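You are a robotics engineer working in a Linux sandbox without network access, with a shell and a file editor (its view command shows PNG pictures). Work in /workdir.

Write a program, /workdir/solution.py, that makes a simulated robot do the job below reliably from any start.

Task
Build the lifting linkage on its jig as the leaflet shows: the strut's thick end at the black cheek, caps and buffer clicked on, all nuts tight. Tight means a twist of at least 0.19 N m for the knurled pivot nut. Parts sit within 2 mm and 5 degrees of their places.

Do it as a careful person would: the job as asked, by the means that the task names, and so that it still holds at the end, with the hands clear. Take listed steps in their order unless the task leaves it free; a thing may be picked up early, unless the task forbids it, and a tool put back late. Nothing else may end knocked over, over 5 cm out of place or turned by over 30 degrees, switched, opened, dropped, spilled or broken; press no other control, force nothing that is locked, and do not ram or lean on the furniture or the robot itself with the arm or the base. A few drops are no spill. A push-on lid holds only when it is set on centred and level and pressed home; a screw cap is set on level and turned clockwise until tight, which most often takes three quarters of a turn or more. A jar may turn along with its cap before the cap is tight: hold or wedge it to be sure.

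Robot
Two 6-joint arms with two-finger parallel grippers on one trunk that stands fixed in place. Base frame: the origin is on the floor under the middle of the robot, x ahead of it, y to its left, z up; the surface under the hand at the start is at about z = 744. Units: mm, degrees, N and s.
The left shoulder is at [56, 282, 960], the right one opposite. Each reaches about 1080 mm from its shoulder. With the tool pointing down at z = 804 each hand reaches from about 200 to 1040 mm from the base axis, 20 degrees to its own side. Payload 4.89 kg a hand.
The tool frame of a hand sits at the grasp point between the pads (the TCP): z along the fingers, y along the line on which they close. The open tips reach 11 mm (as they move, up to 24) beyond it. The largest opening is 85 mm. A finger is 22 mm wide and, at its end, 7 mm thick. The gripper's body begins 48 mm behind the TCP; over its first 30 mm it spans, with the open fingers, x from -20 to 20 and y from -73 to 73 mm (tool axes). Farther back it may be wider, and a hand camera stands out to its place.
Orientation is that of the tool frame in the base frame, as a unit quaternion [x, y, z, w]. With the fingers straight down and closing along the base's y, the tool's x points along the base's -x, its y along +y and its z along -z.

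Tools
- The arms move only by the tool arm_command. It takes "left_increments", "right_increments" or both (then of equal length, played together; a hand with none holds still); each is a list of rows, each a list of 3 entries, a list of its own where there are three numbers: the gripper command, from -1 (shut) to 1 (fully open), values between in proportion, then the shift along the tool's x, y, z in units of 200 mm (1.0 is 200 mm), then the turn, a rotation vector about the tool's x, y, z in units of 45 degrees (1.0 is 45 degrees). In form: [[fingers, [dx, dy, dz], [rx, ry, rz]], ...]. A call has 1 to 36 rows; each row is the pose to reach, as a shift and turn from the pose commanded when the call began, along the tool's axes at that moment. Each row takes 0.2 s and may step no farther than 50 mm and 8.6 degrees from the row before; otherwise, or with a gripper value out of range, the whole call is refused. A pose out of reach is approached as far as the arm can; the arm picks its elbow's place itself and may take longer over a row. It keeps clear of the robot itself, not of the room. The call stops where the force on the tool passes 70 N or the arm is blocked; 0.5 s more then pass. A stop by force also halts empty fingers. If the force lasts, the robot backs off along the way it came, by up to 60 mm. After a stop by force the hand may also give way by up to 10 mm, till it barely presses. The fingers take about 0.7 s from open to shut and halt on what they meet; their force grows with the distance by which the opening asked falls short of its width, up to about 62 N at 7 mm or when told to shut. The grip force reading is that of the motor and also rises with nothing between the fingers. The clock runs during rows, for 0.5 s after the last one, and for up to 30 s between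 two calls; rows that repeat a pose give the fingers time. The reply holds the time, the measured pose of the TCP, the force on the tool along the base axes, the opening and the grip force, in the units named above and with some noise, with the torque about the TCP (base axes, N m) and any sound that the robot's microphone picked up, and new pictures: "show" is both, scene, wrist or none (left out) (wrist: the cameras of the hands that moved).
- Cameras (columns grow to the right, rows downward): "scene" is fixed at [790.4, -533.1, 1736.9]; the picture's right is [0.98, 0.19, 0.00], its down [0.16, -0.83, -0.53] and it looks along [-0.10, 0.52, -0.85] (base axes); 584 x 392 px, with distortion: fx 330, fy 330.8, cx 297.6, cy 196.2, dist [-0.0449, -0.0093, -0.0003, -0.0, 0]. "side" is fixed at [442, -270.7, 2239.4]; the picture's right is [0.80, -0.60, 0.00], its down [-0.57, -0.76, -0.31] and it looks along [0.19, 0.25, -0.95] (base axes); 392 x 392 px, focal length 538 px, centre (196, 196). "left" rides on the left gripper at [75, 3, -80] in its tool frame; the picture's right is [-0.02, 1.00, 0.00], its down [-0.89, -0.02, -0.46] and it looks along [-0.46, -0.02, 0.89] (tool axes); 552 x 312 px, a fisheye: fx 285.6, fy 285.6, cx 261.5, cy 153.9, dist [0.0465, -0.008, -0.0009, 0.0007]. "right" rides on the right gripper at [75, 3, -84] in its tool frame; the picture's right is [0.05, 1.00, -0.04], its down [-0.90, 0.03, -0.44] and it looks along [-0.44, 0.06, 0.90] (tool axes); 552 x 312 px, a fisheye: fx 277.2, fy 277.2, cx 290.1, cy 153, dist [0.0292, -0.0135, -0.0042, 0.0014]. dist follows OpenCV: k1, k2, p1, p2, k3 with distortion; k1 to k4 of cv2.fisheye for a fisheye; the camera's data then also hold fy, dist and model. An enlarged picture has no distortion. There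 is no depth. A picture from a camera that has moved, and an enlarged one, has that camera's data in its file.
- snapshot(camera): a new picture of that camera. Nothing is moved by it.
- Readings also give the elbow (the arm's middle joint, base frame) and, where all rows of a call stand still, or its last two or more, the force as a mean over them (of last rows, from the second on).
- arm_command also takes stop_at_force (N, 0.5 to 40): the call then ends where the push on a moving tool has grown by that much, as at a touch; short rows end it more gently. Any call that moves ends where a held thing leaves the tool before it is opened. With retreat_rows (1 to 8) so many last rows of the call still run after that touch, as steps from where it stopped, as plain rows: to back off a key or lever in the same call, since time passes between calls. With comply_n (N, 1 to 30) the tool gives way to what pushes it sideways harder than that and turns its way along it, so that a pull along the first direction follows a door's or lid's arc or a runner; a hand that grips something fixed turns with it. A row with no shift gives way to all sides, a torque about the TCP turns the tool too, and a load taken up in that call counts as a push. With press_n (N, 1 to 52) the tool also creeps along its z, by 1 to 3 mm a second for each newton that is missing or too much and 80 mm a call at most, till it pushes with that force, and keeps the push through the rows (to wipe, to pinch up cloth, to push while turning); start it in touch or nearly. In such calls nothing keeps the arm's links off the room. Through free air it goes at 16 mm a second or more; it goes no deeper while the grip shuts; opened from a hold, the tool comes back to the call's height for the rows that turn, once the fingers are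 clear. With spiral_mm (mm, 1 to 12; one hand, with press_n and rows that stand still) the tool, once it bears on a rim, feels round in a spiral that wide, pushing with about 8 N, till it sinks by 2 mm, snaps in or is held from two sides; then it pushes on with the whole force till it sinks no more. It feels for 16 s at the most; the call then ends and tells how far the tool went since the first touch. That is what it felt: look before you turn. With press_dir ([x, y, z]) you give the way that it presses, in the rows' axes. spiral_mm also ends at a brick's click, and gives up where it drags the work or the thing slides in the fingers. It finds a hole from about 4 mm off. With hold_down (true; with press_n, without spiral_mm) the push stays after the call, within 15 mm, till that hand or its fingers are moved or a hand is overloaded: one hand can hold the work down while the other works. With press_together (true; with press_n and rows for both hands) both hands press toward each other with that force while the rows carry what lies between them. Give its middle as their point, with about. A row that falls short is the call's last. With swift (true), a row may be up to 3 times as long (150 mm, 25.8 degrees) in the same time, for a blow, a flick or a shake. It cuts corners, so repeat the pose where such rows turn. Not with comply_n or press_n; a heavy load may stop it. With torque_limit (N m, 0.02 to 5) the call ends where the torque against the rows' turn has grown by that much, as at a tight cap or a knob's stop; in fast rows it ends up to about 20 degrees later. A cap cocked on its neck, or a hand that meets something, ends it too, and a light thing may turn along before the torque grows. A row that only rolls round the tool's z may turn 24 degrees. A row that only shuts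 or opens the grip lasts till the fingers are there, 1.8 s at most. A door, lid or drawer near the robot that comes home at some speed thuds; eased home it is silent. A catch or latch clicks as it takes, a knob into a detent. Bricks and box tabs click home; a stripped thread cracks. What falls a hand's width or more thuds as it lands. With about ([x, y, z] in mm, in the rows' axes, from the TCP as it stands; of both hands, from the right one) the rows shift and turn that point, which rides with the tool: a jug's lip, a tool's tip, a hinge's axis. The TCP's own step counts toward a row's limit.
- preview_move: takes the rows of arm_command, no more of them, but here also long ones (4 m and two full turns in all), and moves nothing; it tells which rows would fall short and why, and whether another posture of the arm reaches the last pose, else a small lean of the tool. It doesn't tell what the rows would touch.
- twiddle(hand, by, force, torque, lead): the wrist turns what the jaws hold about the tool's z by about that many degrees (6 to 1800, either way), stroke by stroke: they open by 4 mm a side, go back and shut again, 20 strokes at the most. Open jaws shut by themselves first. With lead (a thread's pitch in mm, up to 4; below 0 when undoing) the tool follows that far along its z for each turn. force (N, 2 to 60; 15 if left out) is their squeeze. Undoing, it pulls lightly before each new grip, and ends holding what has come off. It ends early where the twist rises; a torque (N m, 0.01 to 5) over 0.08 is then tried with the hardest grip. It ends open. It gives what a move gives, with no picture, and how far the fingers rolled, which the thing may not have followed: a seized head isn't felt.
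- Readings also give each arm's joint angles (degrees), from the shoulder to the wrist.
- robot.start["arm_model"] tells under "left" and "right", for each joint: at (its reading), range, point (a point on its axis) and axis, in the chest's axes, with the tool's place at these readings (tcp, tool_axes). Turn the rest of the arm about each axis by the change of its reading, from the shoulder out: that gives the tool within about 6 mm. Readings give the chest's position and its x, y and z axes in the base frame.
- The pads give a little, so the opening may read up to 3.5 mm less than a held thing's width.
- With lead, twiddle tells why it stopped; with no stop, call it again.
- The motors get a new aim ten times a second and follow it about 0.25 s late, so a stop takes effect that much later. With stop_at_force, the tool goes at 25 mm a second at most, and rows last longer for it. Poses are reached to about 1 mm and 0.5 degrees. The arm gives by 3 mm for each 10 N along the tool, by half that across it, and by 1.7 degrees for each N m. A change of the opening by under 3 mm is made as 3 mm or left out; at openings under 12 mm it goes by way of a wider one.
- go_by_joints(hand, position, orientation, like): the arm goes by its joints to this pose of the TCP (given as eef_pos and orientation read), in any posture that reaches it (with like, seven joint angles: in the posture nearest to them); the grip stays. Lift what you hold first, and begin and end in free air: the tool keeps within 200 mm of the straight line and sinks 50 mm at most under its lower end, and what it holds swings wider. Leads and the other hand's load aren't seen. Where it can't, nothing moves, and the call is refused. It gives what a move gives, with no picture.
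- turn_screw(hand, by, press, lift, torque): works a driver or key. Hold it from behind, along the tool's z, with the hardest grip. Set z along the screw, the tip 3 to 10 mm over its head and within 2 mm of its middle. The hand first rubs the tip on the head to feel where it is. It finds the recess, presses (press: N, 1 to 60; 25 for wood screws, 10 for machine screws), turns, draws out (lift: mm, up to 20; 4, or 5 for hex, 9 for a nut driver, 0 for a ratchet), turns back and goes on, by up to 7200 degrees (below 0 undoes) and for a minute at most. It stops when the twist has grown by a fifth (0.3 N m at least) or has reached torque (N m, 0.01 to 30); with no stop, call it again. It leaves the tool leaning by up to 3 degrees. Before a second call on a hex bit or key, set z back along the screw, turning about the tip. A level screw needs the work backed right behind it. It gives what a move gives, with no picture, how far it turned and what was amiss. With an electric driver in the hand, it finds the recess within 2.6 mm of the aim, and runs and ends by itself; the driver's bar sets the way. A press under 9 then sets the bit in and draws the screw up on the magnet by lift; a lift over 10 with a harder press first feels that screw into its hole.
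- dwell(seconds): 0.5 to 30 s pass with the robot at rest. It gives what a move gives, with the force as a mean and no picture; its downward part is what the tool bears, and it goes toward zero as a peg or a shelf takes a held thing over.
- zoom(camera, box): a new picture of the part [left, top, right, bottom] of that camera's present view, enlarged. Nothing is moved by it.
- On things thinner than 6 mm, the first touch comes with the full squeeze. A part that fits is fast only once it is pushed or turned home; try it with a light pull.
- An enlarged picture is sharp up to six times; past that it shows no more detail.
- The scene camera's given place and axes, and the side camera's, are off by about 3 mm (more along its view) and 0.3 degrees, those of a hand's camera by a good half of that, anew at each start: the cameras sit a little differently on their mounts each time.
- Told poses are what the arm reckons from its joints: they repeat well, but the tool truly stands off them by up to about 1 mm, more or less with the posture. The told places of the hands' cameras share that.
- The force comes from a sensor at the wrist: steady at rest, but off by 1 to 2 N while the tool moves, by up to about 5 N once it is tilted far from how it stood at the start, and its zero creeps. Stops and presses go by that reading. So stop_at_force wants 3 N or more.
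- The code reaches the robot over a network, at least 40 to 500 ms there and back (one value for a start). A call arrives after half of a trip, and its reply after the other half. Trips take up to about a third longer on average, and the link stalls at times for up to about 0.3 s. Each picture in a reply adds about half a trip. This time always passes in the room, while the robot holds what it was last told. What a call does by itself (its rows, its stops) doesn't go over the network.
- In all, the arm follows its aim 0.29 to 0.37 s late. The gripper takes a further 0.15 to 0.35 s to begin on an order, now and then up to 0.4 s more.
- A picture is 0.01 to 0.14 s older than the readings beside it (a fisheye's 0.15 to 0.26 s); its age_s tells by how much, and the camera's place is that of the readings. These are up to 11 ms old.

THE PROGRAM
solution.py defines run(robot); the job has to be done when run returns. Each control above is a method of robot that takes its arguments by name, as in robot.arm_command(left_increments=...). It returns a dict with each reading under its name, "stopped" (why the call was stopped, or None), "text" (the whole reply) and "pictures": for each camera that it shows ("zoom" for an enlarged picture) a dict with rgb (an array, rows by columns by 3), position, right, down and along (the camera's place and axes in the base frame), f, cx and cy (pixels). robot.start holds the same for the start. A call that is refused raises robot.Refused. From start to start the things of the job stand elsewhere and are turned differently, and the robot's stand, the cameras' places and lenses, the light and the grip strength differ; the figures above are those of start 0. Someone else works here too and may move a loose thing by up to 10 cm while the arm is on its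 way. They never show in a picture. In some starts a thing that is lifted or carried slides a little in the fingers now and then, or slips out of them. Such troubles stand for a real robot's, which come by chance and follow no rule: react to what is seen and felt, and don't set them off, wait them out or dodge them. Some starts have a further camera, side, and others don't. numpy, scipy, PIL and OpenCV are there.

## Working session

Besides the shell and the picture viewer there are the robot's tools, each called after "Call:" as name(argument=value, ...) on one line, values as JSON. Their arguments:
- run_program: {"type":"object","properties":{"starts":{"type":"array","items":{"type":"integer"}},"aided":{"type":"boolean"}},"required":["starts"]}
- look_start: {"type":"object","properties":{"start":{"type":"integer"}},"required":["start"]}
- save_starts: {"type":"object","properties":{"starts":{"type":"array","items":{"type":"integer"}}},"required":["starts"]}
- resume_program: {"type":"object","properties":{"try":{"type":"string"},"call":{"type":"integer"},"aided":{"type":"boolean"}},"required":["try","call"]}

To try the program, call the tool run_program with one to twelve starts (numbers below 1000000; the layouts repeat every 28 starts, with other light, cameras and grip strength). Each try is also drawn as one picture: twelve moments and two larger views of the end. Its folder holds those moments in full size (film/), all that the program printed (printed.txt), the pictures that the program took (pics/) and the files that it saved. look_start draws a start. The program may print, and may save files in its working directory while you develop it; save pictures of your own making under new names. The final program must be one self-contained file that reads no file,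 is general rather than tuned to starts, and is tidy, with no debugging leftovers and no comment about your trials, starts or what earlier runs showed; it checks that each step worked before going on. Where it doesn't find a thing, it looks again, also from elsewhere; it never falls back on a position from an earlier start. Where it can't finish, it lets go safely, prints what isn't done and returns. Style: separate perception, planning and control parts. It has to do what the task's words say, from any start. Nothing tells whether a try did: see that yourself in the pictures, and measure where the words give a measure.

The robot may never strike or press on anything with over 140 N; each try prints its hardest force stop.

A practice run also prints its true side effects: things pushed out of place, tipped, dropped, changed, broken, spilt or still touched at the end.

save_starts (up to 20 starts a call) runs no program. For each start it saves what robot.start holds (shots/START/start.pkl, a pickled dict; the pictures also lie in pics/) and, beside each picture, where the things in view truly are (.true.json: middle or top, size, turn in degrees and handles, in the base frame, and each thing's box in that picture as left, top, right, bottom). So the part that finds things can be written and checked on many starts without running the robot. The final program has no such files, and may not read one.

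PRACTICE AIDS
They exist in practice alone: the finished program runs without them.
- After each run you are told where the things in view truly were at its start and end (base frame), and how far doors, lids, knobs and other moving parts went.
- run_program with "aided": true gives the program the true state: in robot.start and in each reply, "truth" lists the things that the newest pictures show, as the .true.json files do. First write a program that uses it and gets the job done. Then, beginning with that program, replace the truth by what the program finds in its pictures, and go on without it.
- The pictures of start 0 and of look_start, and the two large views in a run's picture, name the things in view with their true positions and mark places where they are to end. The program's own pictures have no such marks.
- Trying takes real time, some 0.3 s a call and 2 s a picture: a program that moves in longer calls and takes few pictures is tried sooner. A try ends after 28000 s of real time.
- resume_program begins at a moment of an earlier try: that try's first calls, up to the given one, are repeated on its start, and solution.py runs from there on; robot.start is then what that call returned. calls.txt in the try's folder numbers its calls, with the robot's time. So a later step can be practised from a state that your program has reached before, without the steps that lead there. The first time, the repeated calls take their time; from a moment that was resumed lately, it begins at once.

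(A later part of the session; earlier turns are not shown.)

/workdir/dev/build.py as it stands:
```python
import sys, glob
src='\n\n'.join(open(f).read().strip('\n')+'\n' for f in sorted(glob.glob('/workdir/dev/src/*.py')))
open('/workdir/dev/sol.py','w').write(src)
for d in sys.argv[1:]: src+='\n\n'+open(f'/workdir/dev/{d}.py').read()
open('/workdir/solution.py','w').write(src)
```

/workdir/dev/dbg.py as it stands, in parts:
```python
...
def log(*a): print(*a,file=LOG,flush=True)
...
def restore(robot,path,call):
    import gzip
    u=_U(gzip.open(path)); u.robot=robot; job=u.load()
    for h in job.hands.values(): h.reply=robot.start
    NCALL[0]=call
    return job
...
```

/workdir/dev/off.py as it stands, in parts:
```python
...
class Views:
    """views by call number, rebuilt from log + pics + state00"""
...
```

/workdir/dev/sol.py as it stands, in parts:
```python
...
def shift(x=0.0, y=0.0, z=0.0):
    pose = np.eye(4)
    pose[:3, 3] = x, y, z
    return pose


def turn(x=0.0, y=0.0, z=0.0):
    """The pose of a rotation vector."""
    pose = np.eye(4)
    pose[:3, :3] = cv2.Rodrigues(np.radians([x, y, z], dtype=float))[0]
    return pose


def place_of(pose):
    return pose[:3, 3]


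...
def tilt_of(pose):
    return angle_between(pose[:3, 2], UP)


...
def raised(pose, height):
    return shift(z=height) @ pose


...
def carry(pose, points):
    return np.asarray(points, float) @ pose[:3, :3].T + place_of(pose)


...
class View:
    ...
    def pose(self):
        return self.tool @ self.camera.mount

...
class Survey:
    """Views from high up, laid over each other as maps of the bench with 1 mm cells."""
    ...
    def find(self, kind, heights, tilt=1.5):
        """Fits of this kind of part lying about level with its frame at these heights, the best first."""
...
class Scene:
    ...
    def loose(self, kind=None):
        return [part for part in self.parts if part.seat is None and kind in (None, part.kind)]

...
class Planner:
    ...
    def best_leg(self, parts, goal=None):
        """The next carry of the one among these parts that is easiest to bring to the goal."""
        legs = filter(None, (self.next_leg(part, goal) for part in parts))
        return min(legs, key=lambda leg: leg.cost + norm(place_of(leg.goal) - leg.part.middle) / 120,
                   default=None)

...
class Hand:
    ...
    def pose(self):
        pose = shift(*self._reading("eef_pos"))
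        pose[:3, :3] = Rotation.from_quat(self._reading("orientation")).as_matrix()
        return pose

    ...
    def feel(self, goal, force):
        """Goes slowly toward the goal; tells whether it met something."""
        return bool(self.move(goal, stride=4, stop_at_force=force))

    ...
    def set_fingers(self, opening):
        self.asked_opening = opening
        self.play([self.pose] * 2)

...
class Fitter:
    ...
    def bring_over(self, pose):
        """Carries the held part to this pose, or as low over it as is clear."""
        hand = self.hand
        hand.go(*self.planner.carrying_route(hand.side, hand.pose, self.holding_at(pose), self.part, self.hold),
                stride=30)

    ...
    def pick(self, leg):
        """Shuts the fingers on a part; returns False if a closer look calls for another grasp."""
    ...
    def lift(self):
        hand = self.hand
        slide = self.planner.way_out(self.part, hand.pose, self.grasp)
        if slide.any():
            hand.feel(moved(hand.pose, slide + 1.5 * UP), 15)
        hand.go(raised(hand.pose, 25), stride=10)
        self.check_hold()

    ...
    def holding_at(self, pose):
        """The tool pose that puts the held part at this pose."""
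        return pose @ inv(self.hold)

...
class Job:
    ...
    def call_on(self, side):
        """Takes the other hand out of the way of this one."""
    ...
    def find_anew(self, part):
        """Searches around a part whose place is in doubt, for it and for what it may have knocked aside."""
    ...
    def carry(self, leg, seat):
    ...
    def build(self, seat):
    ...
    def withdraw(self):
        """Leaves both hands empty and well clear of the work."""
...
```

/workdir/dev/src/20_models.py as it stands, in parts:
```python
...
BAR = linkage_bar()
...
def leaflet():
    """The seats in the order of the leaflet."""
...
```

```bash
cd /workdir && sed -n 150,310p dev/src/30_perception.py
```

```text
        pixels = np.clip(middle + self.lens["f"] * bent * local[:, :2] / aside, *limits)
        half = np.clip(np.ptp(pixels, axis=0) / 2 + 12, 50, size / 2)
        centre = np.clip((pixels.min(0) + pixels.max(0)) / 2, half, size - half)
        return [int(value) for value in (*(centre - half), *(centre + half))]


@dataclass
class Fit:
    pose: np.ndarray
    support: float = 0.0            # share of the edges in view that the pictures bear out
    seen: int = 0                   # number of edge samples in view


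def best_first(fits):
    return sorted(fits, key=lambda fit: -fit.support)


class Matcher:
    """Fits an edge model to views. What is hidden is settled at the pose first guessed."""

    def __init__(self, views, edges, guess, screens):
        self.guess = guess
        self.shown = []
        for view in views:
            points = view.edge_points(edges_at(guess, edges))
            clear = view.contains(points)
            clear[clear] = ~(screens + view.fingers).hide(points[clear], place_of(view.pose))
            if clear.sum() >= 12:
                self.shown.append((view, edges[clear], view.pixels_per_mm(points[clear].mean(0))))

    def scan(self, shifts, turns=np.zeros((1, 3)), blur=0.7):
        """How well the model matches for each turn and each shift of the guess."""
        scores = np.zeros((len(turns), len(shifts)))
        for view, edges, scale in self.shown:
            wide = widened(view.edges, max(1.0, blur * scale))
            for score, turned in zip(scores, turns):
                some = edges_at(moved(self.guess, turned=turned), edges[::1 + len(edges) // 200])
                points = view.edge_points(some)
                wanted = doubled(view.edge_normals(points, some[:, 3:6]))
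                score += (sample(wide, view.project(points + shifts[:, None])) * wanted).sum(2).clip(0).mean(1)
        return scores

    def refine(self, start, freedom, slacks=(1.2, 0.8, 0.5, 0.35, 0.25, 0.25), axes=np.eye(3)):
        """Draws the model on to the nearest edges, which are sought ever more narrowly.

        Freedom gives the spread that is expected along and about the three axes.
        """
        def posed(change):
            return moved(start, axes @ change[:3], axes @ change[3:])

        if not self.shown:
            return Fit(start)
        change, firmness = np.zeros(6), 1 / np.maximum(freedom, 1e-4) ** 2
        for slack in slacks:
            matrix, pull, weights = np.diag(firmness), -firmness * change, []
            poses = [posed(change + step) for step in np.vstack([np.zeros(6), 0.01 * np.eye(6)])]
            for view, edges, scale in self.shown:
                edges = edges_at(poses[0], edges)
                points = view.edge_points(edges)
                normals = view.edge_normals(points, edges[:, 3:6])
                pixels = np.array([view.project(carry(p @ inv(poses[0]), points)) for p in poses])
                slopes = ((pixels[1:] - pixels[0]) * normals).sum(2) / 0.01
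                spread = max(1.0, slack * scale)
                ways, weight = view.nearest_edges(pixels[0], normals, spread)
                matrix += (slopes * weight) @ slopes.T / (2 * spread) ** 2
                pull += (slopes * weight) @ ways / (2 * spread) ** 2
                weights.extend(weight)
            change = change + np.linalg.solve(matrix, pull)
        return Fit(posed(change), float(np.mean(weights)), len(weights))

    def search(self, shifts, freedom, axes=np.eye(3), turns=np.zeros((1, 3))):
        """The best fit that grows from the most promising shifts and turns, given along the axes."""
        shifts, turns = shifts @ axes.T, turns @ axes.T
        scores, fits = self.scan(shifts, turns), []
        for _ in range(3):
            row, column = np.unravel_index(scores.argmax(), scores.shape)
            fits.append(self.refine(moved(self.guess, shifts[column], turns[row]), freedom, axes=axes))
            scores[row, norm(shifts - shifts[column], axis=1) < 1.5] = -1
        return max(fits, key=lambda fit: fit.support)


def identify(views, kind, guess, screens):
    """The best fit of a part that lies near this guess, whichever way it has fallen."""
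    step, spin = (1.5, 0) if kind.is_round else (2.5, 4)

    def fitted(pose):
        for slacks in (step * np.array([1.2, 1, 0.8, 0.6, 0.5]), (0.7, 0.5, 0.35, 0.25, 0.25)):
            matcher = Matcher(views, kind.edges, pose, screens + kind.solids.at(pose))
            fit = matcher.refine(pose, (4, 4, 4, 15, 15, spin), slacks, pose[:3, :3])
            pose = fit.pose
        return fit

    def merit(fit):
        return fit.support * fit.seen / (fit.seen + 40)

    shifts, starts = step * level_shifts(4, range(-6, 7, 2)), []
    for tumble in kind.tumbles:
        pose = guess @ tumble
        scores = Matcher(views, kind.edges, pose, kind.solids.at(pose)).scan(shifts, blur=0.6 * step)[0]
        starts.append(Fit(moved(pose, shifts[scores.argmax()]), scores.max()))
    best = max((fitted(start.pose) for start in best_first(starts)[:8]), key=merit)
    for jolt in np.random.default_rng(0).normal(size=(10 if best.support > 0.3 else 0, 5)):
        wobble = turn(*jolt[3:] * 8 * np.minimum(1, 30 / np.ptp(kind.edges[:, 1::-1], axis=0)))
        best = max(best, fitted(best.pose @ shift(*kind.middle) @ wobble @ shift(*jolt[:3] - kind.middle)),
                   key=merit)
    return best


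def colours_agree(views, kind, pose):
    for name, points in kind.colours:
        seen = np.vstack([view.colours(carry(pose, points)) for view in views])
        if not len(seen):
            return False
        colour, (wanted, least, most) = np.median(seen, axis=0), COLOURS[name]
        lit = np.multiply(wanted, np.clip(colour @ wanted / norm(wanted) ** 2, least, most))
        if norm(colour - lit) > 0.04 + 0.07 * norm(lit) + 0.2 * np.ptp(lit):
            return False
    return True


def balance_white(camera, views, jig):
    """Takes the paper of the jig's labels as white."""
    labels = lattice(np.r_[-90:-33:2, 34:91:2], np.r_[-78:-65:2], [0])
    seen = np.vstack([view.colours(carry(jig, labels)) for view in views])
    camera.white = camera.white * np.percentile(seen, 75, axis=0)


def level_shifts(reach, heights=(0,)):
    steps = np.arange(-reach, reach + 0.1)
    return lattice(steps, steps, heights)


def calibrate(camera, views, jig, felt_height=None):
    """Corrects the camera's place on its hand from views of the jig; returns the jig's pose."""
    sightings = []
    for view in views:
        matcher = Matcher([view], JIG_MARKS, jig, JIG_GUIDES.at(jig))
        fit = matcher.search(level_shifts(10, (-4, 0, 4)), (5, 5, 5, 0.5, 0.5, 0.5))
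        if fit.support > 0.45:
            marks = matcher.shown[0][1][::3, :3]
            sightings.append((view, marks, view.project(carry(fit.pose, marks)), matcher.shown[0][2]))
    if len(sightings) < 3:
        return None

    def unpack(x):
        return (camera.told_mount @ shift(*x[:3]) @ turn(*x[3:6]),
                moved(jig, x[6:9], (0, 0, x[9])))

    def misses(x):
        mount, pose = unpack(x)
        errors = [((view.project(carry(pose, marks), view.tool @ mount) - pixels)
                   / (0.1 * scale * np.sqrt(len(marks)))).ravel()
                  for view, marks, pixels, scale in sightings]
        if felt_height is not None:
            errors.append([(pose[2, 3] - felt_height) / 0.1])
        return np.concatenate(errors + [x[:3] / 3, x[3:6] / 0.3])

    camera.mount, pose = unpack(least_squares(misses, np.zeros(10)).x)
    return pose
```

```bash
cd /workdir && cat dev/src/45_planner.py
```

```text
@dataclass
class Leg:
    """One carry: a hand takes a part by a grasp and brings it to its seat or to a stop on the way."""
    part: Part
    side: str
    grasp: Grasp
    taken_as: np.ndarray            # the symmetry under which the part is taken
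    goal: np.ndarray                # the pose to which the part, taken so, is brought
    is_last: bool
    cost: float


class Planner:
    """Chooses hands, grasps, stops and ways that are within reach and clear of other things."""

    STOP_COST = 12.0

    def __init__(self, scene, reaches):
        self.scene, self.reaches = scene, reaches

    def _hold_cost(self, side, tool, grasp, others, most_lean):
        lean = np.degrees(np.arccos(np.clip(-tool[2, 2], -1, 1)))
        if lean > most_lean or tool[0, 0] > 0.7:
            return np.inf
        spare = self.reaches[side].spare(hovering(tool))
        if spare < 5:
            return np.inf
        points = carry(tool, grasp.points)
        gaps = others.distance(np.vstack([points, points + 5 * UP, points + 14 * UP]))
        if gaps.min() < 0.4 or self.scene.over_ground(points).min() < -1:
            return np.inf
        beside = gaps[len(points):]
        return (lean / 8 + (lean / 14) ** 2 + 1.5 * (1 + tool[0, 0]) ** 2 + 40 / spare + grasp.cost / 2
                + 12 * np.exp(-beside.min() / 1.5) + 0.05 * np.exp(-beside / 6).sum())

    def _costs(self, part, pose, most_lean=52.0):
        """For each hand, grasp and symmetry, the cost of holding the part at this pose."""
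        kind = part.kind
        others = (self.scene.solids(without=part) + self.scene.felt).near(place_of(pose), 130)
        return np.array([[self._hold_cost(side, pose @ symmetry @ grasp.tool, grasp, others, most_lean)
                          for symmetry in kind.symmetries]
                         for side, grasp in product(self.reaches, kind.grasps)])

    def _stops(self, part, toward, on_jig):
        """Poses in which the part can be set down: some between the arms, some on its way to a point."""
        scene, kind = self.scene, part.kind
        others, stops = scene.solids(without=part), []
        headings = [0] if kind.is_round else [heading(part.pose), heading(scene.jig), heading(scene.jig) + 90]
        places = carry(scene.jig, lattice(np.r_[-600:601:20], np.r_[-320:161:20], [0]))
        shared = np.array([min(toward[0], 700), 0, toward[2]])
        lying = [raised(turn(x=roll), -carry(turn(x=roll), kind.skin)[:, 2].min()) for roll in kind.rolls]
        for aim, angle in product((shared, (place_of(part.pose) + toward) / 2), headings):
            chosen = []
            for x, y, _ in places[norm((places - aim) * (1, 1.5, 0), axis=1).argsort()]:
                if len(chosen) * len(headings) >= 5:
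                    break
                spot = shift(x, y) @ turn(z=angle)
                floor = scene.floor_under(carry(spot, kind.footing))
                taken = any(norm(place_of(other)[:2] - (x, y)) < 50 for other in chosen)
                if taken or floor is None or floor > scene.bench and not on_jig:
                    continue
                points = carry(raised(spot, floor - kind.skin[:, 2].min()), kind.skin)
                points[:, 2] = points[:, 2].clip(floor + 9)
                if others.distance(points).min() > 8 and scene.over_ground(points).min() > 0:
                    chosen.append(raised(spot, floor))
            stops += chosen
        return [stop @ pose for stop, pose in product(stops, lying)]

    def next_leg(self, part, goal):
        """The first carry of the cheapest way to the goal; without a goal, to the bare bench."""
        kind = part.kind
        if part.is_toppled:
            return self._righting_leg(part)
        here = self._costs(part, part.pose)
        ends, there = [], []
        if goal is not None:
            ends, there = [goal], [self._costs(part, goal, 25.0 if kind is NUT else 52.0)]
        if not there or (here.min(1) + there[0].min(1)).min() > here.min() + there[0].min() + self.STOP_COST:
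            stops = self._stops(part, place_of(part.pose if goal is None else goal), goal is not None)
            ends += stops
            there += [self._costs(part, stop) for stop in stops]
        if not ends:
            return None
        holding = np.min(there, axis=2)
        onward = np.zeros(len(ends))
        if goal is not None:
            onward[1:] = np.inf
            for _ in range(3):
                to_go = (holding + onward[:, None]).min(0)
                onward[1:] = (holding[1:] + to_go).min(1) + self.STOP_COST
        totals = here.min(1) + holding + onward[:, None]
        end, hold = np.unravel_index(totals.argmin(), totals.shape)
        if np.isinf(totals[end, hold]):
            return None
        side, grasp = list(product(self.reaches, kind.grasps))[hold]
        return Leg(part, side, grasp, kind.symmetries[here[hold].argmin()],
                   ends[end] @ kind.symmetries[there[end][hold].argmin()],
                   goal is not None and end == 0, totals[end, hold])

    def best_leg(self, parts, goal=None):
        """The next carry of the one among these parts that is easiest to bring to the goal."""
        legs = filter(None, (self.next_leg(part, goal) for part in parts))
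        return min(legs, key=lambda leg: leg.cost + norm(place_of(leg.goal) - leg.part.middle) / 120,
                   default=None)

    def _toppled_grasps(self, part):
        """Grasps of a round part that lies on its side or its head: across it, or by its two ends."""
        kind, width, axis = part.kind, part.kind.grasps[0].width, part.pose[:3, 2]
        waist = lattice([0], [0], np.arange(0, 26, 0.5))
        waist = waist[abs(kind.solids.distance(waist + (width / 2, 0, 0))) < 0.2]
        yaws = np.degrees(np.arctan2(axis[1], axis[0])) + np.arange(0, 360, 20 if axis[2] < -0.99 else 180)
        foot, fingers = shift(*part.middle[:2], part.points[:, 2].min()), finger_points(width + 2)
        slack = 7 + (2 * kind.radius - width if axis[2] < -0.5 else 0)
        for yaw, pitch, aside, height in product(yaws, range(-36, 55, 9), range(-9, 10, 3), (1.5, 5, 11)):
            tool = (inv(part.pose) @ foot @ turn(z=yaw)
                    @ tool_pose((aside, 0, height + 11 * abs(np.sin(np.radians(pitch)))), 0, pitch)
                    @ shift(z=-tip_reach(width)))
            x, _, z = carry(inv(tool), waist).T
            covered = np.sum((abs(x) < 10.5) & (z < tip_reach(width) - 0.5)) / 2
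            if covered >= 3 and kind.solids.distance(carry(tool, fingers)).min() > 0.9:
                yield Grasp(tool, width, 60 / covered, slack)
        length, (x, y, _) = kind.edges[:, 2].max(), part.pose[2, :3]
        for depth in (4, -width / 6):
            yield from grasps((0, 0, length / 2), length, -99, (-90, 90), (0, 20), depth, 20 - depth,
                              turn(z=np.degrees(np.arctan2(y, x))) @ turn(y=90))

    def _open_spots(self, part):
        """Three places on the bench with much room around them, not too far from this part."""
        scene, spots = self.scene, []
        places = lattice(np.r_[480:821:20], np.r_[-640:641:20], [scene.bench])
        merit = (sample(scene.free_room(part), places[:, :2] - scene.corner).clip(0, 90)
                 - norm(places - part.middle, axis=1) / 12)
        for _ in range(3):
            spots.append(places[merit.argmax()])
            merit[norm(places - spots[-1], axis=1) < 50] = -np.inf
        return spots

    def _righting_leg(self, part):
        """A carry that turns a part from its head on to its side, or from its side on to its foot."""
        scene, best = self.scene, None
        wanted, leeway = (0, 8) if tilt_of(part.pose) < 135 else (90, 3)
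        others, plain = scene.solids(without=part) + scene.felt, part.kind.grasps[0]
        spots, holds = self._open_spots(part), list(self._toppled_grasps(part))

        def cost_of(side, tool, grasp):
            return self._hold_cost(side, tool, grasp, others.near(place_of(tool), 130), 55)

        for side in self.reaches:
            ends = []
            for pitch in (-38, -30, -20, 0, 20, 30, 38, 46, 54):
                tools = [tool_pose(spot, yaw, pitch) for spot in spots for yaw in range(-90, 91, 30)]
                tools = [raised(tool, scene.bench + 1 - carry(tool, plain.points)[:, 2].min())
                         for tool in tools]
                ends.append(min(((cost_of(side, tool, plain), tool) for tool in tools), key=itemgetter(0)))
            for grasp in holds:
                taking = cost_of(side, part.pose @ grasp.tool, grasp)
                for setting, tool in ends if np.isfinite(taking) else ():
                    goal = tool @ inv(grasp.tool)
                    fall = carry(goal, part.kind.skin)[:, 2].min() - scene.bench
                    cost = (taking + setting + self.STOP_COST + max(fall, 0) ** 2 / 4
                            + ((tilt_of(goal) - wanted) / leeway) ** 2)
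                    if cost < (best.cost if best else np.inf):
                        best = Leg(part, side, grasp, np.eye(4), raised(goal, max(-fall, 0)), False, cost)
        return best

    def push(self, part, point, opening):
        """The hand and the tool pose that bear on just this point of a part, be it with the fingertips' edge."""
        others = self.scene.solids(without=part).near(point, 130)
        tools = [tool_pose(point, yaw, pitch) @ shift(10 * np.sign(pitch), 0, -tip_reach(opening))
                 for yaw in range(0, 360, 15) for pitch in (0, -8, 8, -16, 16)]
        touch = Grasp(np.eye(4), opening, 0.0)
        cost, side, tool = min(((self._hold_cost(side, raised(tool, 1), touch, others, 90), side, tool)
                                for side, tool in product(self.reaches, tools)), key=itemgetter(0))
        return (side, tool) if np.isfinite(cost) else None

    def stroke(self, side, part, pose, grasp):
        """The angles between which a hand can turn a nut that it holds at this pose."""
        others = self.scene.solids(without=part).near(place_of(pose), 130)

        def farthest(way):
            for angle in range(5, 180, 5):
                tool = pose @ turn(z=way * angle) @ grasp.tool
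                if tool[0, 0] > 0.35 or np.isinf(self._hold_cost(side, tool, grasp, others, 90)):
                    break
            return way * (angle - 5)

        first, last = farthest(1), farthest(-1)
        excess = max(first - last - 176, 0) / 2
        return first - excess, last + excess

    def way_out(self, part, tool, grasp):
        """The level shift after which the held part can rise without catching on another thing."""
        others = self.scene.solids(without=part).near(place_of(part.pose), part.kind.radius + 60)
        points = np.vstack([part.points, carry(tool, finger_points(grasp.width))]) + 1.5 * UP
        allowed = others.distance(points).clip(None, 2.5) - 0.7

        def overlap(slide):
            steps = [slide / 2] + [slide + height * UP for height in range(0, 41, 4)]
            return max((allowed - others.distance(points + step)).max() for step in steps)

        stay = np.zeros(3)
        if overlap(stay) <= 0:
            return stay
        return min([stay, *slides((6, 12, 20, 30, 45))], key=lambda slide: max(overlap(slide), 0) + norm(slide) / 40)

    def drag(self, part):
        """A hand, its pose on top of a part that no grasp gets at, and a shift that draws the part into the open."""
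        scene = self.scene
        touch = self.push(part, np.r_[part.middle[:2], part.points[:, 2].max()], 0)
        if touch is None:
            return None
        side, tool = touch
        others = scene.solids(without=part).near(part.middle, part.kind.radius + 100)
        points = np.vstack([part.points, carry(tool, finger_points(0))]) + 3 * UP
        allowed = others.distance(points).clip(None, 2.5) - 0.7

        def is_open(slide):
            return (all((others.distance(points + share * slide) > allowed).all() for share in np.r_[0.1:1:10j])
                    and sample(scene.leeway, (part.points + slide)[:, :2] - scene.corner).min() > 15
                    and self.reaches[side].spare(hovering(moved(tool, slide))) > 5)

        def closeness(slide):
            return np.exp(-others.distance(points + slide) / 15).mean() + norm(slide) / 2000

        slide = min(filter(is_open, slides((15, 25, 40, 60))), key=closeness, default=None)
        return None if slide is None else (side, tool, slide)

    def route(self, side, start, end):
        """Corners of a way for an empty hand, above all parts and round taller things."""
        points = finger_points(50)[::3]
        hang = max(pose[2, 3] - carry(pose, points)[:, 2].min() for pose in (start, end))
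        level = self.scene.jig[2, 3] + 70 + hang
        above = [raised(pose, max(0.0, level - pose[2, 3])) for pose in (start, end)]

        def fault(corners):
            path = path_through(corners, 30)
            return (sum(self.scene.over_ground(carry(pose, points)).min() < 10 for pose in path)
                    + sum(self.reaches[side].spare(pose) < 0 for pose in path))

        options = [above]
        for back in (40, 80, 140, 200) if fault(above) else ():
            options.append([above[0], *(moved(pose, (-back, 0, 0)) for pose in above), above[1]])
        return [*min(options, key=fault), end]

    def _bends(self, side, start, end, toll):
        """The tool poses at the bends of the cheapest way over this map of costs."""
        ends = np.array([place_of(start), place_of(end)])
        spans = [np.arange(low - 120, high + 121, 35) for low, high in np.sort(ends[:, :2], axis=0).T]
        middle = raised(between(start, end, 0.5), 40)
        places = [place for place in lattice(*spans, [middle[2, 3]])
                  if self.reaches[side].spare(moved(middle, place - place_of(middle))) > 25]
        nodes = np.vstack([ends, *places])[:, :2] - self.scene.corner
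        nodes = nodes[(np.arange(len(nodes)) < 2) | (sample(self.scene.room, nodes) > 10)]
        ways = nodes - nodes[:, None]
        costs = sum(sample(toll, nodes[:, None] + share * ways) for share in np.arange(0.5, 32) / 32)
        before = dijkstra(costs * norm(ways, axis=2) + 100, indices=1, return_predecessors=True)[1]
        chain = [0]
        while before[chain[-1]] >= 0:
            chain.append(before[chain[-1]])
        gone = np.cumsum(norm(np.diff(nodes[chain], axis=0), axis=1))
        bends = [between(start, end, length / gone[-1]) for length in gone[:-1]]
        for bend, node in zip(bends, chain[1:]):
            bend[:2, 3] = nodes[node] + self.scene.corner
        return bends

    def carrying_route(self, side, start, end, part, hold):
        """A way to above the end that keeps the held part low, and off other things as far as it can."""
        scene, kind = self.scene, part.kind
        heights = scene.heights(part)
        toll = (1 + 3 * np.exp(-scene.free_room(part) / 20) + 40 * np.exp(-scene.leeway.clip(0) / 35)
                + cv2.GaussianBlur(heights, (0, 0), 8 + kind.radius / 8) / 6)
        bends = self._bends(side, start, end, toll) if kind.radius < 100 else []
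        path = [start, start, *path_through([start, *bends, end], 22)]
        clear = np.maximum(cv2.dilate(heights, np.ones((21, 21))) + 10 + kind.radius / 12, 31)
        points = np.vstack([finger_points(50)[::2], carry(hold, kind.skin)])
        levels = []
        for pose in path:
            x, y, z = carry(pose, points).T
            levels.append(pose[2, 3] + (sample(clear, np.c_[x, y] - scene.corner) + scene.bench - z).max())
        levels[-1] = max(levels[-1], end[2, 3])
        levels = ndimage.grey_dilation(levels, structure=[-36, -18, 0, 0, 0, -18, -36])
        return [raised(pose, level - pose[2, 3]) for pose, level in zip(path, levels)]
```

```bash
cd /workdir && python3 dev/build.py dbg && ls runs | tail -30 && nproc && cat > dev/t11.py <<'EOF'
from off import *
import sys
run=sys.argv[1]
W=Views(run); sc=W.job.scene
ns=sorted(W.info)[2:14]
S=Survey([W[n] for n in ns])
bars=[p for p in sc.parts if p.kind is BAR]
fits=S.find(BAR,sc.bench+np.array(BAR.rests))
out=[]
for f in fits[:8]:
    d=min(norm(place_of(f.pose)-place_of(b.pose)) for b in bars)
    out.append('%.2f(%.1f)'%(f.support,d))
print(run,' '.join(out))
EOF
cd dev; ls -d ../runs/036_* ../runs/031_* | xargs -n1 basename | xargs -P 4 -n1 python3 t11.py
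```

```text
027_start30
027_start32
027_start33
027_start34
027_start35
027_start37
027_start39
028_start37
029_start37
030_start39
031_start40
031_start41
031_start42
031_start43
031_start44
031_start45
031_start46
032_start34
033_start34
034_start34
035_start34
036_start34
036_start47
036_start56
036_start57
036_start58
036_start59
036_start61
037_start57
038_start57
2
031_start40 0.73(1.7) 0.72(2.1) 0.42(32.1) 0.41(48.9) 0.40(18.6) 0.38(279.6) 0.38(16.2) 0.37(71.1)
031_start42 0.66(2.7) 0.63(1.9) 0.38(17.3) 0.36(44.8) 0.35(35.1) 0.35(16.3) 0.35(243.0) 0.33(40.1)
031_start41 0.76(1.1) 0.73(1.2) 0.46(271.3) 0.43(266.7) 0.42(261.0) 0.42(23.2) 0.42(243.5) 0.40(387.3)
031_start43 0.66(2.3) 0.65(1.7) 0.40(180.6) 0.38(280.5) 0.38(185.5) 0.37(279.3) 0.36(334.5) 0.34(50.9)
031_start44 0.74(1.8) 0.72(1.8) 0.41(16.1) 0.39(32.3) 0.39(61.6) 0.36(16.7) 0.36(272.0) 0.35(280.1)
031_start45 0.74(1.1) 0.66(1.5) 0.41(223.8) 0.41(228.7) 0.40(217.3) 0.37(203.9) 0.37(34.3) 0.37(268.2)
031_start46 0.73(0.2) 0.66(1.5) 0.41(74.2) 0.40(53.5) 0.40(72.1) 0.40(32.8) 0.39(135.1) 0.38(30.4)
036_start34 0.65(1.4) 0.63(1.4) 0.40(280.4) 0.40(388.4) 0.39(169.9) 0.39(43.2) 0.38(226.7) 0.38(222.5)
036_start47 0.65(2.0) 0.64(0.3) 0.43(243.4) 0.39(347.8) 0.37(380.8) 0.36(102.7) 0.36(88.4) 0.35(264.2)
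036_start57 0.69(0.6) 0.64(2.1) 0.36(380.7) 0.35(279.5) 0.34(225.8) 0.33(16.4) 0.32(42.5) 0.32(51.3)
036_start56 0.72(1.9) 0.71(1.3) 0.42(43.9) 0.42(57.4) 0.41(105.3) 0.39(241.5) 0.39(21.2) 0.38(272.8)
036_start58 0.70(1.0) 0.66(0.3) 0.45(279.2) 0.45(277.8) 0.40(236.0) 0.34(37.6) 0.34(313.3) 0.34(94.3)
036_start59 0.71(2.2) 0.70(1.7) 0.42(229.9) 0.41(261.4) 0.40(62.0) 0.39(40.5) 0.39(280.0) 0.38(40.7)
036_start61 0.72(0.9) 0.72(1.4) 0.42(201.1) 0.41(50.9) 0.38(70.7) 0.37(37.1) 0.36(206.7) 0.35(301.8)
```

```bash
cd /workdir && grep -n "^SEAT 1[01]" runs/036_start57/log.txt | cut -c1-120 && sed -n '/^SEAT 11/,$p' runs/036_start57/log.txt | grep -v "^   F\|gap" | head -24 | cut -c1-220; cat > dev/drv.py <<'EOF'
def go(robot):
    job=restore(robot,'/workdir/runs/036_start57/state11.pkl',420)
    job.build(job.todo[0])
    job.withdraw()
EOF
python3 dev/build.py dbg drv
```

```text
377:SEAT 10 linkage bar on the rear bushes call 285 cpu 69 {'snapshot': 3, 'arm_command': 384, 'zoom': 127} t= 518.6
501:SEAT 11 linkage bar on the front bushes call 420 cpu 118 {'snapshot': 3, 'arm_command': 605, 'zoom': 183} t= 825.6
SEAT 11 linkage bar on the front bushes call 420 cpu 118 {'snapshot': 3, 'arm_command': 605, 'zoom': 183} t= 825.6
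TROUBLE Trouble ('there is no way to its seat',)
  #421 arm r rows 19  t 830.4 r3 p [418.2, -558.0, 1090.1] F [0.4, 0.2, -0.1] M [-0.04, 0.08, 0.03] o 0.0 58.7 stops so far: 1, the hardest at 115 N
  #422 arm l rows 6  t 832.4 r1 p [586.3, 548.6, 1116.1] F [-2.4, -0.1, -0.2] M [0.02, -0.35, -0.02] o 85.3 0.0 stops so far: 1, the hardest at 115 N
  #424 arm l rows 8  t 835.1 r1 p [585.5, 328.3, 1116.3] F [-2.6, 0.2, -0.6] M [-0.02, -0.36, -0.01] o 85.3 0.1 stops so far: 1, the hardest at 115 N
  #426 arm l rows 8  t 837.9 r1 p [584.6, 107.5, 1116.9] F [-2.6, 0.0, -0.3] M [0.0, -0.36, 0.0] o 85.3 0.2 stops so far: 1, the hardest at 115 N
  #428 arm l rows 7  t 840.4 r1 p [773.6, 108.3, 1124.7] F [-1.4, 0.3, 0.0] M [-0.05, -0.23, -0.01] o 85.3 0.1 stops so far: 1, the hardest at 115 N
  #430 arm l rows 8  t 843.1 r2 p [773.1, 328.5, 1125.3] F [-1.5, 0.3, -0.2] M [-0.05, -0.24, -0.02] o 85.3 0.0 stops so far: 1, the hardest at 115 N
  #432 arm l rows 8  t 845.9 r1 p [772.6, 547.7, 1125.0] F [-1.7, 0.3, 0.1] M [-0.05, -0.27, 0.0] o 85.3 0.1 stops so far: 1, the hardest at 115 N
  #434 arm l rows 11  t 849.3 r2 p [420.2, 559.6, 1089.4] F [-1.0, 0.4, 0.3] M [-0.06, -0.15, -0.01] o 85.3 0.0 stops so far: 1, the hardest at 115 N
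  #435 arm r rows 7  t 851.5 r1 p [587.6, -554.3, 1121.7] F [0.5, 0.8, 0.3] M [-0.09, 0.06, 0.07] o 85.3 0.1 stops so far: 1, the hardest at 115 N
  #437 arm r rows 8  t 854.2 r1 p [586.7, -334.5, 1120.3] F [0.7, 0.5, 0.3] M [-0.05, 0.09, 0.06] o 84.8 0.1 stops so far: 1, the hardest at 115 N
  #439 arm r rows 8  t 857.0 r1 p [586.0, -114.2, 1121.0] F [1.1, 0.6, 0.3] M [-0.06, 0.13, 0.05] o 84.8 0.0 stops so far: 1, the hardest at 115 N
  #441 arm r rows 7  t 859.6 r1 p [773.7, -113.5, 1129.0] F [0.4, 0.4, 0.0] M [-0.02, 0.07, 0.04] o 84.8 0.1 stops so far: 1, the hardest at 115 N
  #443 arm r rows 8  t 862.3 r1 p [772.8, -335.0, 1130.7] F [0.4, 0.1, 0.2] M [-0.03, 0.05, 0.03] o 84.8 0.1 stops so far: 1, the hardest at 115 N
  #445 arm r rows 8  t 865.0 r1 p [774.1, -554.1, 1130.6] F [0.3, 0.1, 0.2] M [-0.02, 0.04, 0.03] o 84.8 0.1 stops so far: 1, the hardest at 115 N
   SUSPECTS 446 [[574.0, 185.0, 744.0], [896.0, 182.0, 743.0], [872.0, 251.0, 743.0], [571.0, 209.0, 745.0]]
  #447 arm r rows 25  t 887.2 r11 p [515.7, 275.1, 1000.0] F [0.4, -0.1, 0.0] M [0.02, 0.08, 0.04] o 84.8 0.0 stops so far: 1, the hardest at 115 N
  #449 arm r rows 11  t 890.5 r2 p [463.2, 193.6, 999.4] F [0.4, 0.1, -0.2] M [-0.03, 0.08, 0.04] o 84.8 0.1 stops so far: 1, the hardest at 115 N
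  #451 arm r rows 15  t 894.7 r2 p [540.3, 84.1, 998.8] F [0.0, 0.2, 0.1] M [-0.03, 0.0, 0.03] o 84.8 0.1 stops so far: 1, the hardest at 115 N
   INSPECT linkage bar [560. 185. 744.] sup 0.43 n 1086 tilt 17 z 1.9 True True True
  #453 arm r rows 19  t 903.0 r4 p [419.4, -560.6, 1091.1] F [0.2, 0.0, 0.0] M [0.01, 0.06, 0.01] o 85.3 0.0 stops so far: 1, the hardest at 115 N
  #454 arm l rows 17  t 907.3 r2 p [854.9, 241.5, 1010.0] F [-1.4, 0.6, 0.4] M [-0.1, -0.22, -0.02] o 85.3 0.1 stops so far: 1, the hardest at 115 N
  #456 arm l rows 11  t 910.6 r2 p [824.1, 181.4, 1011.7] F [-1.3, 0.7, 0.4] M [-0.11, -0.21, -0.01] o 85.3 0.2 stops so far: 1, the hardest at 115 N
```

Call:
resume_program(try="036_start57", call=420)

```text
start 57: the program ran to its end; ended at 973 s after 74 calls; force stops 3, the hardest at 115 N; side effects: none; picture: runs/039_start57/film.png
truly, at the start (base frame, mm): pinned column cheek middle [714.0, 351.0, 763.0], turned -91.0 degrees; outer column cheek middle [856.0, -232.0, 750.0], turned 149.0 degrees; flanged bush middle [515.0, 6.0, 747.0], turned 33.0 degrees; flanged bush middle [613.0, 14.0, 747.0], turned 164.0 degrees; pinned head cheek middle [824.0, -162.0, 763.0], turned -66.0 degrees; outer head cheek middle [649.0, 448.0, 750.0], turned 82.0 degrees; flanged bush middle [491.0, -134.0, 747.0], turned 153.0 degrees; flanged bush middle [722.0, -341.0, 747.0], turned -104.0 degrees; gas strut middle [584.0, -171.0, 755.0], turned -74.0 degrees; linkage bar middle [430.0, 262.0, 746.0], turned -80.0 degrees; linkage bar middle [530.0, 223.0, 746.0], turned -87.0 degrees; eye cap middle [619.0, -123.0, 739.0], turned -89.0 degrees; knurled pivot nut middle [435.0, 486.0, 741.0], turned -74.0 degrees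; knurled pivot nut middle [499.0, 507.0, 741.0], turned -75.0 degrees; eye cap middle [694.0, -252.0, 739.0], turned 117.0 degrees; knurled pivot nut middle [560.0, -391.0, 741.0], turned 135.0 degrees
truly, at the end (base frame, mm): pinned column cheek middle [678.0, 237.0, 773.0], turned -81.0 degrees; outer column cheek middle [856.0, -232.0, 750.0], turned 149.0 degrees; flanged bush middle [720.0, 243.0, 766.0], turned 27.0 degrees; flanged bush middle [637.0, 230.0, 766.0], turned 144.0 degrees; pinned head cheek middle [724.0, -40.0, 773.0], turned -81.0 degrees; outer head cheek middle [649.0, 448.0, 750.0], turned 82.0 degrees; flanged bush middle [766.0, -33.0, 765.0], turned 148.0 degrees; flanged bush middle [683.0, -46.0, 765.0], turned -109.0 degrees; gas strut middle [701.0, 98.0, 764.0], turned -76.0 degrees; linkage bar middle [660.0, 92.0, 767.0], turned -80.0 degrees; linkage bar middle [743.0, 106.0, 767.0], turned -80.0 degrees; eye cap middle [671.0, 217.0, 774.0], turned -150.0 degrees; knurled pivot nut middle [435.0, 486.0, 741.0], turned -74.0 degrees; knurled pivot nut middle [499.0, 507.0, 741.0], turned -75.0 degrees; eye cap middle [731.0, -20.0, 773.0], turned 81.0 degrees; knurled pivot nut middle [560.0, -391.0, 741.0], turned 135.0 degrees
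```

```bash
cd /workdir && python3 tools/sum.py 039; sed -n '/SUSPECTS/,$p' runs/039_start57/log.txt | sed 's/ stops so far: \([0-9]\).*N/ S\1/' | cut -c1-200 | head -80
```

```text
039_start57 11:IF0 0.71 n1314 t4 z-1.4; 11:pushed [ 1.35 -0.38] False; END real 229 cpu 27 mem 390
   SUSPECTS 446 [[429.0, 262.0, 735.0], [874.0, 251.0, 742.0], [895.0, 181.0, 744.0], [592.0, 188.0, 757.0]]
  #447 arm r rows 11  t 870.3 r11 p [420.4, -560.0, 1089.7] F [0.3, 0.8, -0.3] M [-0.09, 0.06, 0.04] o 84.8 0.0 S3
  #448 arm l rows 15  t 874.2 r2 p [417.1, 331.5, 992.8] F [-1.6, 0.8, 0.4] M [-0.13, -0.24, -0.01] o 85.3 0.1 S3
  #450 arm l rows 15  t 878.3 r2 p [359.8, 263.0, 992.5] F [-1.2, 0.8, 0.0] M [-0.12, -0.18, -0.02] o 85.3 0.1 S3
  #452 arm l rows 15  t 882.5 r2 p [417.9, 192.4, 992.4] F [-1.7, 0.9, -0.3] M [-0.16, -0.26, -0.01] o 85.3 0.1 S3
   F0 identify [449, 451, 453]
   INSPECT linkage bar [432. 262. 735.] sup 0.71 n 1314 tilt 4 z -1.4 True True True
 LEG left linkage bar last cost 4.0 w 26 [432. 262. 736.] [  1.  -4. -80.] -> [660.5  92.2 756.1] [ -0.  -0. -81.]
  #454 arm l rows 25  t 895.3 r7 p [414.0, 350.7, 933.2] F [-1.1, 0.4, 0.3] M [-0.08, -0.19, -0.01] o 85.3 0.0 S3
   F1 locate sup 0.68 n 415 [-0.06  0.23 -0.89] [ 0.09 -0.06 -0.01]
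   F2 locate sup 0.70 n 364 [0.   0.   0.03] [-0. -0.  0.]
  #457 arm l rows 8  t 899.5 r2 p [427.8, 261.6, 828.1] F [-1.1, 0.9, 0.5] M [-0.14, -0.16, -0.01] o 33.3 0.1 S3
   F3 locate sup 0.61 n 651 [-0.07 -0.04 -0.22] [ 0.02 -0.16 -0.04]
   F4 locate sup 0.64 n 236 [-0.28  0.58  0.23] [0. 0. 0.]
  #460 arm l rows 5  t 902.1 r1 p [428.4, 261.1, 783.5] F [-1.2, 0.6, 0.8] M [-0.1, -0.18, -0.01] o 33.3 0.2 S3
   F5 locate sup 0.57 n 742 [ 0.1  -0.25 -0.88] [-0.27 -0.16 -0.01]
   F6 locate sup 0.93 n 91 [-0.52 -0.09  0.82] [ 0.  0. -0.]
  #463 arm l rows 6 {'stop_at_force': 6.0} t 904.9 r1 p [429.9, 261.6, 761.2] F [-1.4, 0.7, 0.5] M [-0.13, -0.22, -0.02] o 33.3 0.0 S3
  #464 arm l rows 2  t 906.7 r2 p [429.9, 261.5, 761.3] F [-2.2, 1.1, 1.5] M [-0.43, -0.09, -0.08] o 27.3 80.4 S3
   F7 check_hold sup 0.62 n 58 [-0.02 -0.03  0.  ] [-0.04 -1.25  0.  ]
  #466 arm l rows 5  t 908.8 r2 p [429.4, 261.8, 786.4] F [-1.2, 0.7, -4.5] M [-0.12, -0.18, -0.03] o 27.3 80.6 S3
   F8 check_hold sup 0.65 n 57 [-0.02 -0.    0.  ] [-0.03 -0.37 -0.  ]
  #468 arm l rows 18  t 913.7 r4 p [660.2, 92.0, 852.2] F [-1.6, 1.0, -4.2] M [-0.16, -0.24, -0.02] o 26.8 80.2 S3
   F9 check_hold sup 0.61 n 57 [-0.01  0.31  0.  ] [-0.01 -0.37 -0.23]
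   F10 locate_jig sup 0.59 n 895 [0.32 0.61 0.  ] [0.   0.   0.15]
  #472 arm l rows 5  t 916.6 r3 p [660.0, 90.2, 808.5] F [-1.3, 0.4, -3.8] M [-0.13, -0.25, 0.02] o 26.8 80.9 S3
  #473 arm l rows 3  t 918.0 r4 p [660.2, 91.6, 808.2] F [-0.8, -0.1, -3.5] M [-0.2, -0.25, 0.05] o 26.8 80.3 S3
  #474 arm l rows 3  t 919.4 r4 p [659.7, 90.8, 808.5] F [0.5, -0.8, -3.1] M [-0.34, -0.3, 0.19] o 26.8 80.9 S3
   gap 25.64
  #475 arm l rows 7 {'stop_at_force': 8.0} t 921.0 r5 p [660.0, 91.2, 800.2] F [-0.6, -0.2, -2.0] M [-0.24, -0.32, 0.26] o 26.8 80.7 S3 | stopped in row 5 (left hand): the force on the tool changed by
   gap 17.33
   gap 17.33
   gap 17.33
  #476 arm l rows 14 {'press_n': 52.0, 'press_dir': [-0.03, 0.01, 1.0]} t 924.6 r11 p [660.6, 90.2, 796.1] F [-8.8, 5.2, 46.5] M [-0.29, -0.01, 0.31] o 26.0 81.0 S3
  #477 arm l rows 12 {'press_n': 52.0, 'press_dir': [-0.03, -0.01, 1.0]} t 927.8 r10 p [660.7, 90.2, 796.1] F [-11.5, 4.1, 48.8] M [-0.27, -0.02, 0.33] o 26.0 80.2 S3
  #478 arm l rows 4 {'press_n': 2.0, 'press_dir': [-0.03, -0.01, 1.0]} t 929.4 r5 p [660.3, 90.6, 796.2] F [0.6, -0.9, -0.2] M [-0.44, -0.38, 0.23] o 26.0 80.8 S3
   gap 13.34
   gap 13.34
  #479 arm l rows 2  t 931.9 r5 p [660.1, 90.6, 796.2] F [-1.2, 0.7, 0.2] M [-0.12, -0.2, -0.02] o 33.3 0.0 S3
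  #480 arm l rows 5  t 933.7 r1 p [659.5, 90.7, 830.0] F [-1.4, 0.4, -0.1] M [-0.08, -0.21, -0.03] o 33.3 0.0 S3
  #481 arm l rows 10  t 936.6 r2 p [645.3, 203.8, 838.0] F [-1.1, -0.1, 0.5] M [0.0, -0.18, 0.0] o 0.0 59.6 S3
  #482 arm l rows 10 {'stop_at_force': 6.0} t 938.8 r3 p [645.5, 203.6, 819.0] F [-1.1, 0.2, 1.3] M [-0.04, -0.2, 0.01] o 0.0 59.0 S3 | stopped in row 7 (left hand): the force on the tool changed by a
  #483 arm l rows 14 {'press_n': 52.0, 'press_dir': [0.14, -0.0, 0.99]} t 942.4 r11 p [645.5, 204.3, 804.5] F [-9.3, 2.9, 47.8] M [0.23, 0.38, 0.05] o 0.0 70.6 S3
  #484 arm l rows 6 {'press_n': 52.0, 'press_dir': [0.14, -0.01, 0.99]} t 944.4 r6 p [645.5, 204.2, 803.8] F [-10.1, 2.7, 51.8] M [0.26, 0.43, 0.05] o 0.0 71.0 S3
  #485 arm l rows 6 {'press_n': 52.0, 'press_dir': [0.13, -0.01, 0.99]} t 946.4 r6 p [645.6, 204.1, 803.8] F [-10.4, 2.8, 52.6] M [0.27, 0.42, 0.05] o 0.0 70.9 S3
  #486 arm l rows 4 {'press_n': 2.0, 'press_dir': [0.13, -0.01, 0.99]} t 948.0 r5 p [645.4, 204.2, 804.3] F [-0.7, 0.3, 3.9] M [-0.03, -0.14, 0.0] o 0.0 58.7 S3
  #487 arm l rows 5  t 949.8 r2 p [645.2, 204.1, 848.3] F [-1.2, 0.3, 0.0] M [-0.05, -0.18, 0.0] o 0.0 58.8 S3
  #488 arm l rows 14  t 953.5 r3 p [421.6, 559.6, 1091.6] F [-1.2, -0.5, 0.0] M [0.06, -0.2, -0.01] o 0.0 58.8 S3
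  #489 arm r rows 20  t 959.4 r4 p [674.3, -19.3, 837.6] F [0.4, 0.2, 0.1] M [-0.03, 0.07, 0.02] o 0.0 64.7 S3
  #490 arm r rows 9 {'stop_at_force': 6.0} t 961.7 r3 p [675.6, -18.6, 815.1] F [0.4, 0.3, 1.5] M [-0.05, 0.08, 0.05] o 0.0 64.3 S3 | stopped in row 8 (right hand): the force on the tool changed by as
  #491 arm r rows 11 {'press_n': 52.0, 'press_dir': [-0.14, 0.0, 0.99]} t 964.7 r10 p [675.8, -19.3, 803.2] F [-13.4, -6.7, 51.6] M [-0.59, 0.18, 0.08] o 0.0 70.5 S3
  #492 arm r rows 4 {'press_n': 2.0, 'press_dir': [-0.13, -0.0, 0.99]} t 966.3 r6 p [676.0, -19.5, 803.6] F [0.0, 0.2, 3.6] M [-0.15, 0.06, 0.05] o 0.0 64.4 S3
  #493 arm r rows 5  t 968.1 r3 p [676.1, -19.7, 848.5] F [0.8, 0.2, -0.5] M [0.0, 0.14, 0.03] o 0.0 64.1 S3
   pushed [ 1.35 -0.38] False
  #494 arm r rows 18  t 972.5 r3 p [418.9, -559.1, 1090.2] F [0.1, 0.7, -0.2] M [-0.1, 0.03, 0.03] o 0.0 64.4 S3
END real 229 cpu 27 mem 390
```

```bash
cd /workdir && python3 tools/sum.py 036 | cut -c1-300; grep -H "^SEAT 10" runs/036_*/log.txt | cut -c1-100; cat dev/src/40_reach.py | sed -n 1,40p
```

```text
036_start34 0:cost22; 4:stop(eye,16); 5:cost24; 6:cost14; 16:moved; 16:IF218 0.63 n231 t0 z-0.0; END real 2841 cpu 81 mem 494
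036_start47 1:cost13; 4:moved; 4:IF56 0.78 n292 t0 z-0.1; END real 2359 cpu 77 mem 514
036_start56 0:cost19; 5:moved; 5:IF71 0.86 n351 t0 z0.2; END real 2690 cpu 83 mem 504
036_start57 -1:IF0 0.45 n188 t152 z57.6 False; -1:IF1 0.82 n562 t0 z-0.3; 10:SLIP; 10:IF142 0.44 n972 t2 z-0.9; 10:IF143 0.31 n1035 t4 z-1.5; 10:IF144 0.30 n1086 t21 z15.5; 10:IF145 0.36 n587 t3 z-5.5 False; 10:IF146 0.30 n720 t2 z-10.7 False; 10:IF147 0.38 n1086 t4 z-11.4 False; 10:IF148 0.38 n1086
036_start58 0:SLIP; 0:IF8 0.73 n1295 t9 z9.6; 10:pushed [1.96 0.39] False; 11:pushed [2.76 0.29] False; 13:SLIP; 13:IF182 0.89 n558 t0 z-0.7; 17:SLIP; 17:IF243 0.61 n231 t1 z-0.4; END real 2139 cpu 92 mem 513
036_start59 0:cost12; 3:slid F46 0.85>0.75 [-1.69 -0.27 2.21] [ 0.04 -1.14 -0. ]; 8:SLIP; 8:IF110 0.86 n562 t0 z0.0; 10:pushed [ 1.32 -0.41] False; 11:slid F153 0.86>0.71 [ 0. 0.28 -0. ] [0.01 0.12 0.06]; 11:pushed [1.72 0.09] False; END real 2201 cpu 74 mem 513
036_start61 2:stop(gas,32); 2:stop(gas,28); 17:moved; 17:IF297 0.59 n231 t0 z-0.2; END real 2381 cpu 128 mem 514
runs/036_start34/log.txt:SEAT 10 linkage bar on the rear bushes call 292 cpu 61 {'snapshot': 2, 'arm
runs/036_start47/log.txt:SEAT 10 linkage bar on the rear bushes call 296 cpu 63 {'snapshot': 2, 'arm
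runs/036_start56/log.txt:SEAT 10 linkage bar on the rear bushes call 289 cpu 65 {'snapshot': 4, 'arm
runs/036_start57/log.txt:SEAT 10 linkage bar on the rear bushes call 285 cpu 69 {'snapshot': 3, 'arm
runs/036_start58/log.txt:SEAT 10 linkage bar on the rear bushes call 297 cpu 66 {'snapshot': 2, 'arm
runs/036_start59/log.txt:SEAT 10 linkage bar on the rear bushes call 308 cpu 60 {'snapshot': 2, 'arm
runs/036_start61/log.txt:SEAT 10 linkage bar on the rear bushes call 380 cpu 109 {'snapshot': 2, 'ar
# ======================================================================================
# Planning
# ======================================================================================

def tool_pose(place, yaw=0.0, pitch=0.0):
    """Fingers down and the camera toward the robot; then turned upright, and about the closing axis."""
    return shift(*place) @ turn(z=yaw) @ POINTING_DOWN @ turn(y=pitch)


def lean_and_yaw(tool):
    """A tool's orientation as its lean from pointing down (x, y) and its turn about the upright."""
    lean = swing(-UP, tool[:3, 2])
    return np.r_[lean[:2], heading(turn(*-lean) @ tool @ POINTING_DOWN)]


def backed_off(tool, distance):
    """The tool moved as nearly upward as it can be while a part stays between its pads."""
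    way = UP - tool[2, 1] * tool[:3, 1]
    return moved(tool, distance * way / norm(way))


def hovering(tool):
    """The pose from which the hand has its first close look at what it is to take."""
    return raised(backed_off(tool, 22), 43)


def slides(lengths):
    """Level shifts of these lengths, all round."""
    return [carry(turn(z=angle), (length, 0, 0)) for length in lengths for angle in range(0, 360, 20)]


def between(start, end, share):
    """The tool pose at this share of a straight way that never winds the wrist round its back."""
    first, last = (np.r_[place_of(pose), lean_and_yaw(pose)] for pose in (start, end))
    x, y, z, *lean, yaw = first + share * (last - first)
    return moved(tool_pose((x, y, z), yaw), turned=(*lean, 0))


def path_through(poses, stride):
    """Tool poses along straight lines, at most so many mm and 8 degrees apart."""
```

```bash
cd /workdir && grep -H "^SEAT 0" runs/036_start56/log.txt | cut -c1-110; cat > dev/drv.py <<'EOF'
def go(robot):
    job=restore(robot,'/workdir/runs/036_start56/state00.pkl',CALL)
    sc=job.scene; seat=leaflet()[10]
    for k,way in enumerate((1,-1,1)):
      try:
        part=sc.loose(BAR)[0]
        leg=job.planner.best_leg([part]); job.call_on(leg.side); f=job.fitters[leg.side]; h=f.hand
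        f.pick(leg); f.lift(); f.bring_over(raised(leg.goal,60))
        mid=shift(z=11)
        P=lambda z,a: f.holding_at(raised(leg.goal,z)@mid@turn(x=way*a)@inv(mid))
        h.go(P(70,0),P(70,35),P(70,68)); h.feel(P(5,68),6)
        h.set_fingers(50); f.part=None; h.go(h.pose@shift(z=-30)); h.go(raised(h.pose,80)); h.go(P(120,0))
        part.pose=leg.goal; log('TIPPED',k)
        job.find_anew(part)
        for _ in range(4):
            part=sc.loose(BAR)[-1]
            leg=job.planner.best_leg([part],sc.jig@seat.pose); log('  tilt',tilt_of(part.pose),leg and leg.is_last)
            if leg is None or leg.is_last and tilt_of(part.pose)<20: break
            try: job.carry(leg,seat)
            except Trouble: pass
      except Trouble: job.withdraw()
    job.withdraw()
EOF
c=$(grep "^SEAT 0" runs/036_start56/log.txt | sed 's/.*call \([0-9]*\).*/\1/'); sed -i "s/CALL/$c/" dev/drv.py; echo $c; python3 dev/build.py dbg drv
```

```text
runs/036_start56/log.txt:SEAT 0 pinned column cheek in its pocket call 56 cpu 41 {'snapshot': 4, 'arm_command'
56
```

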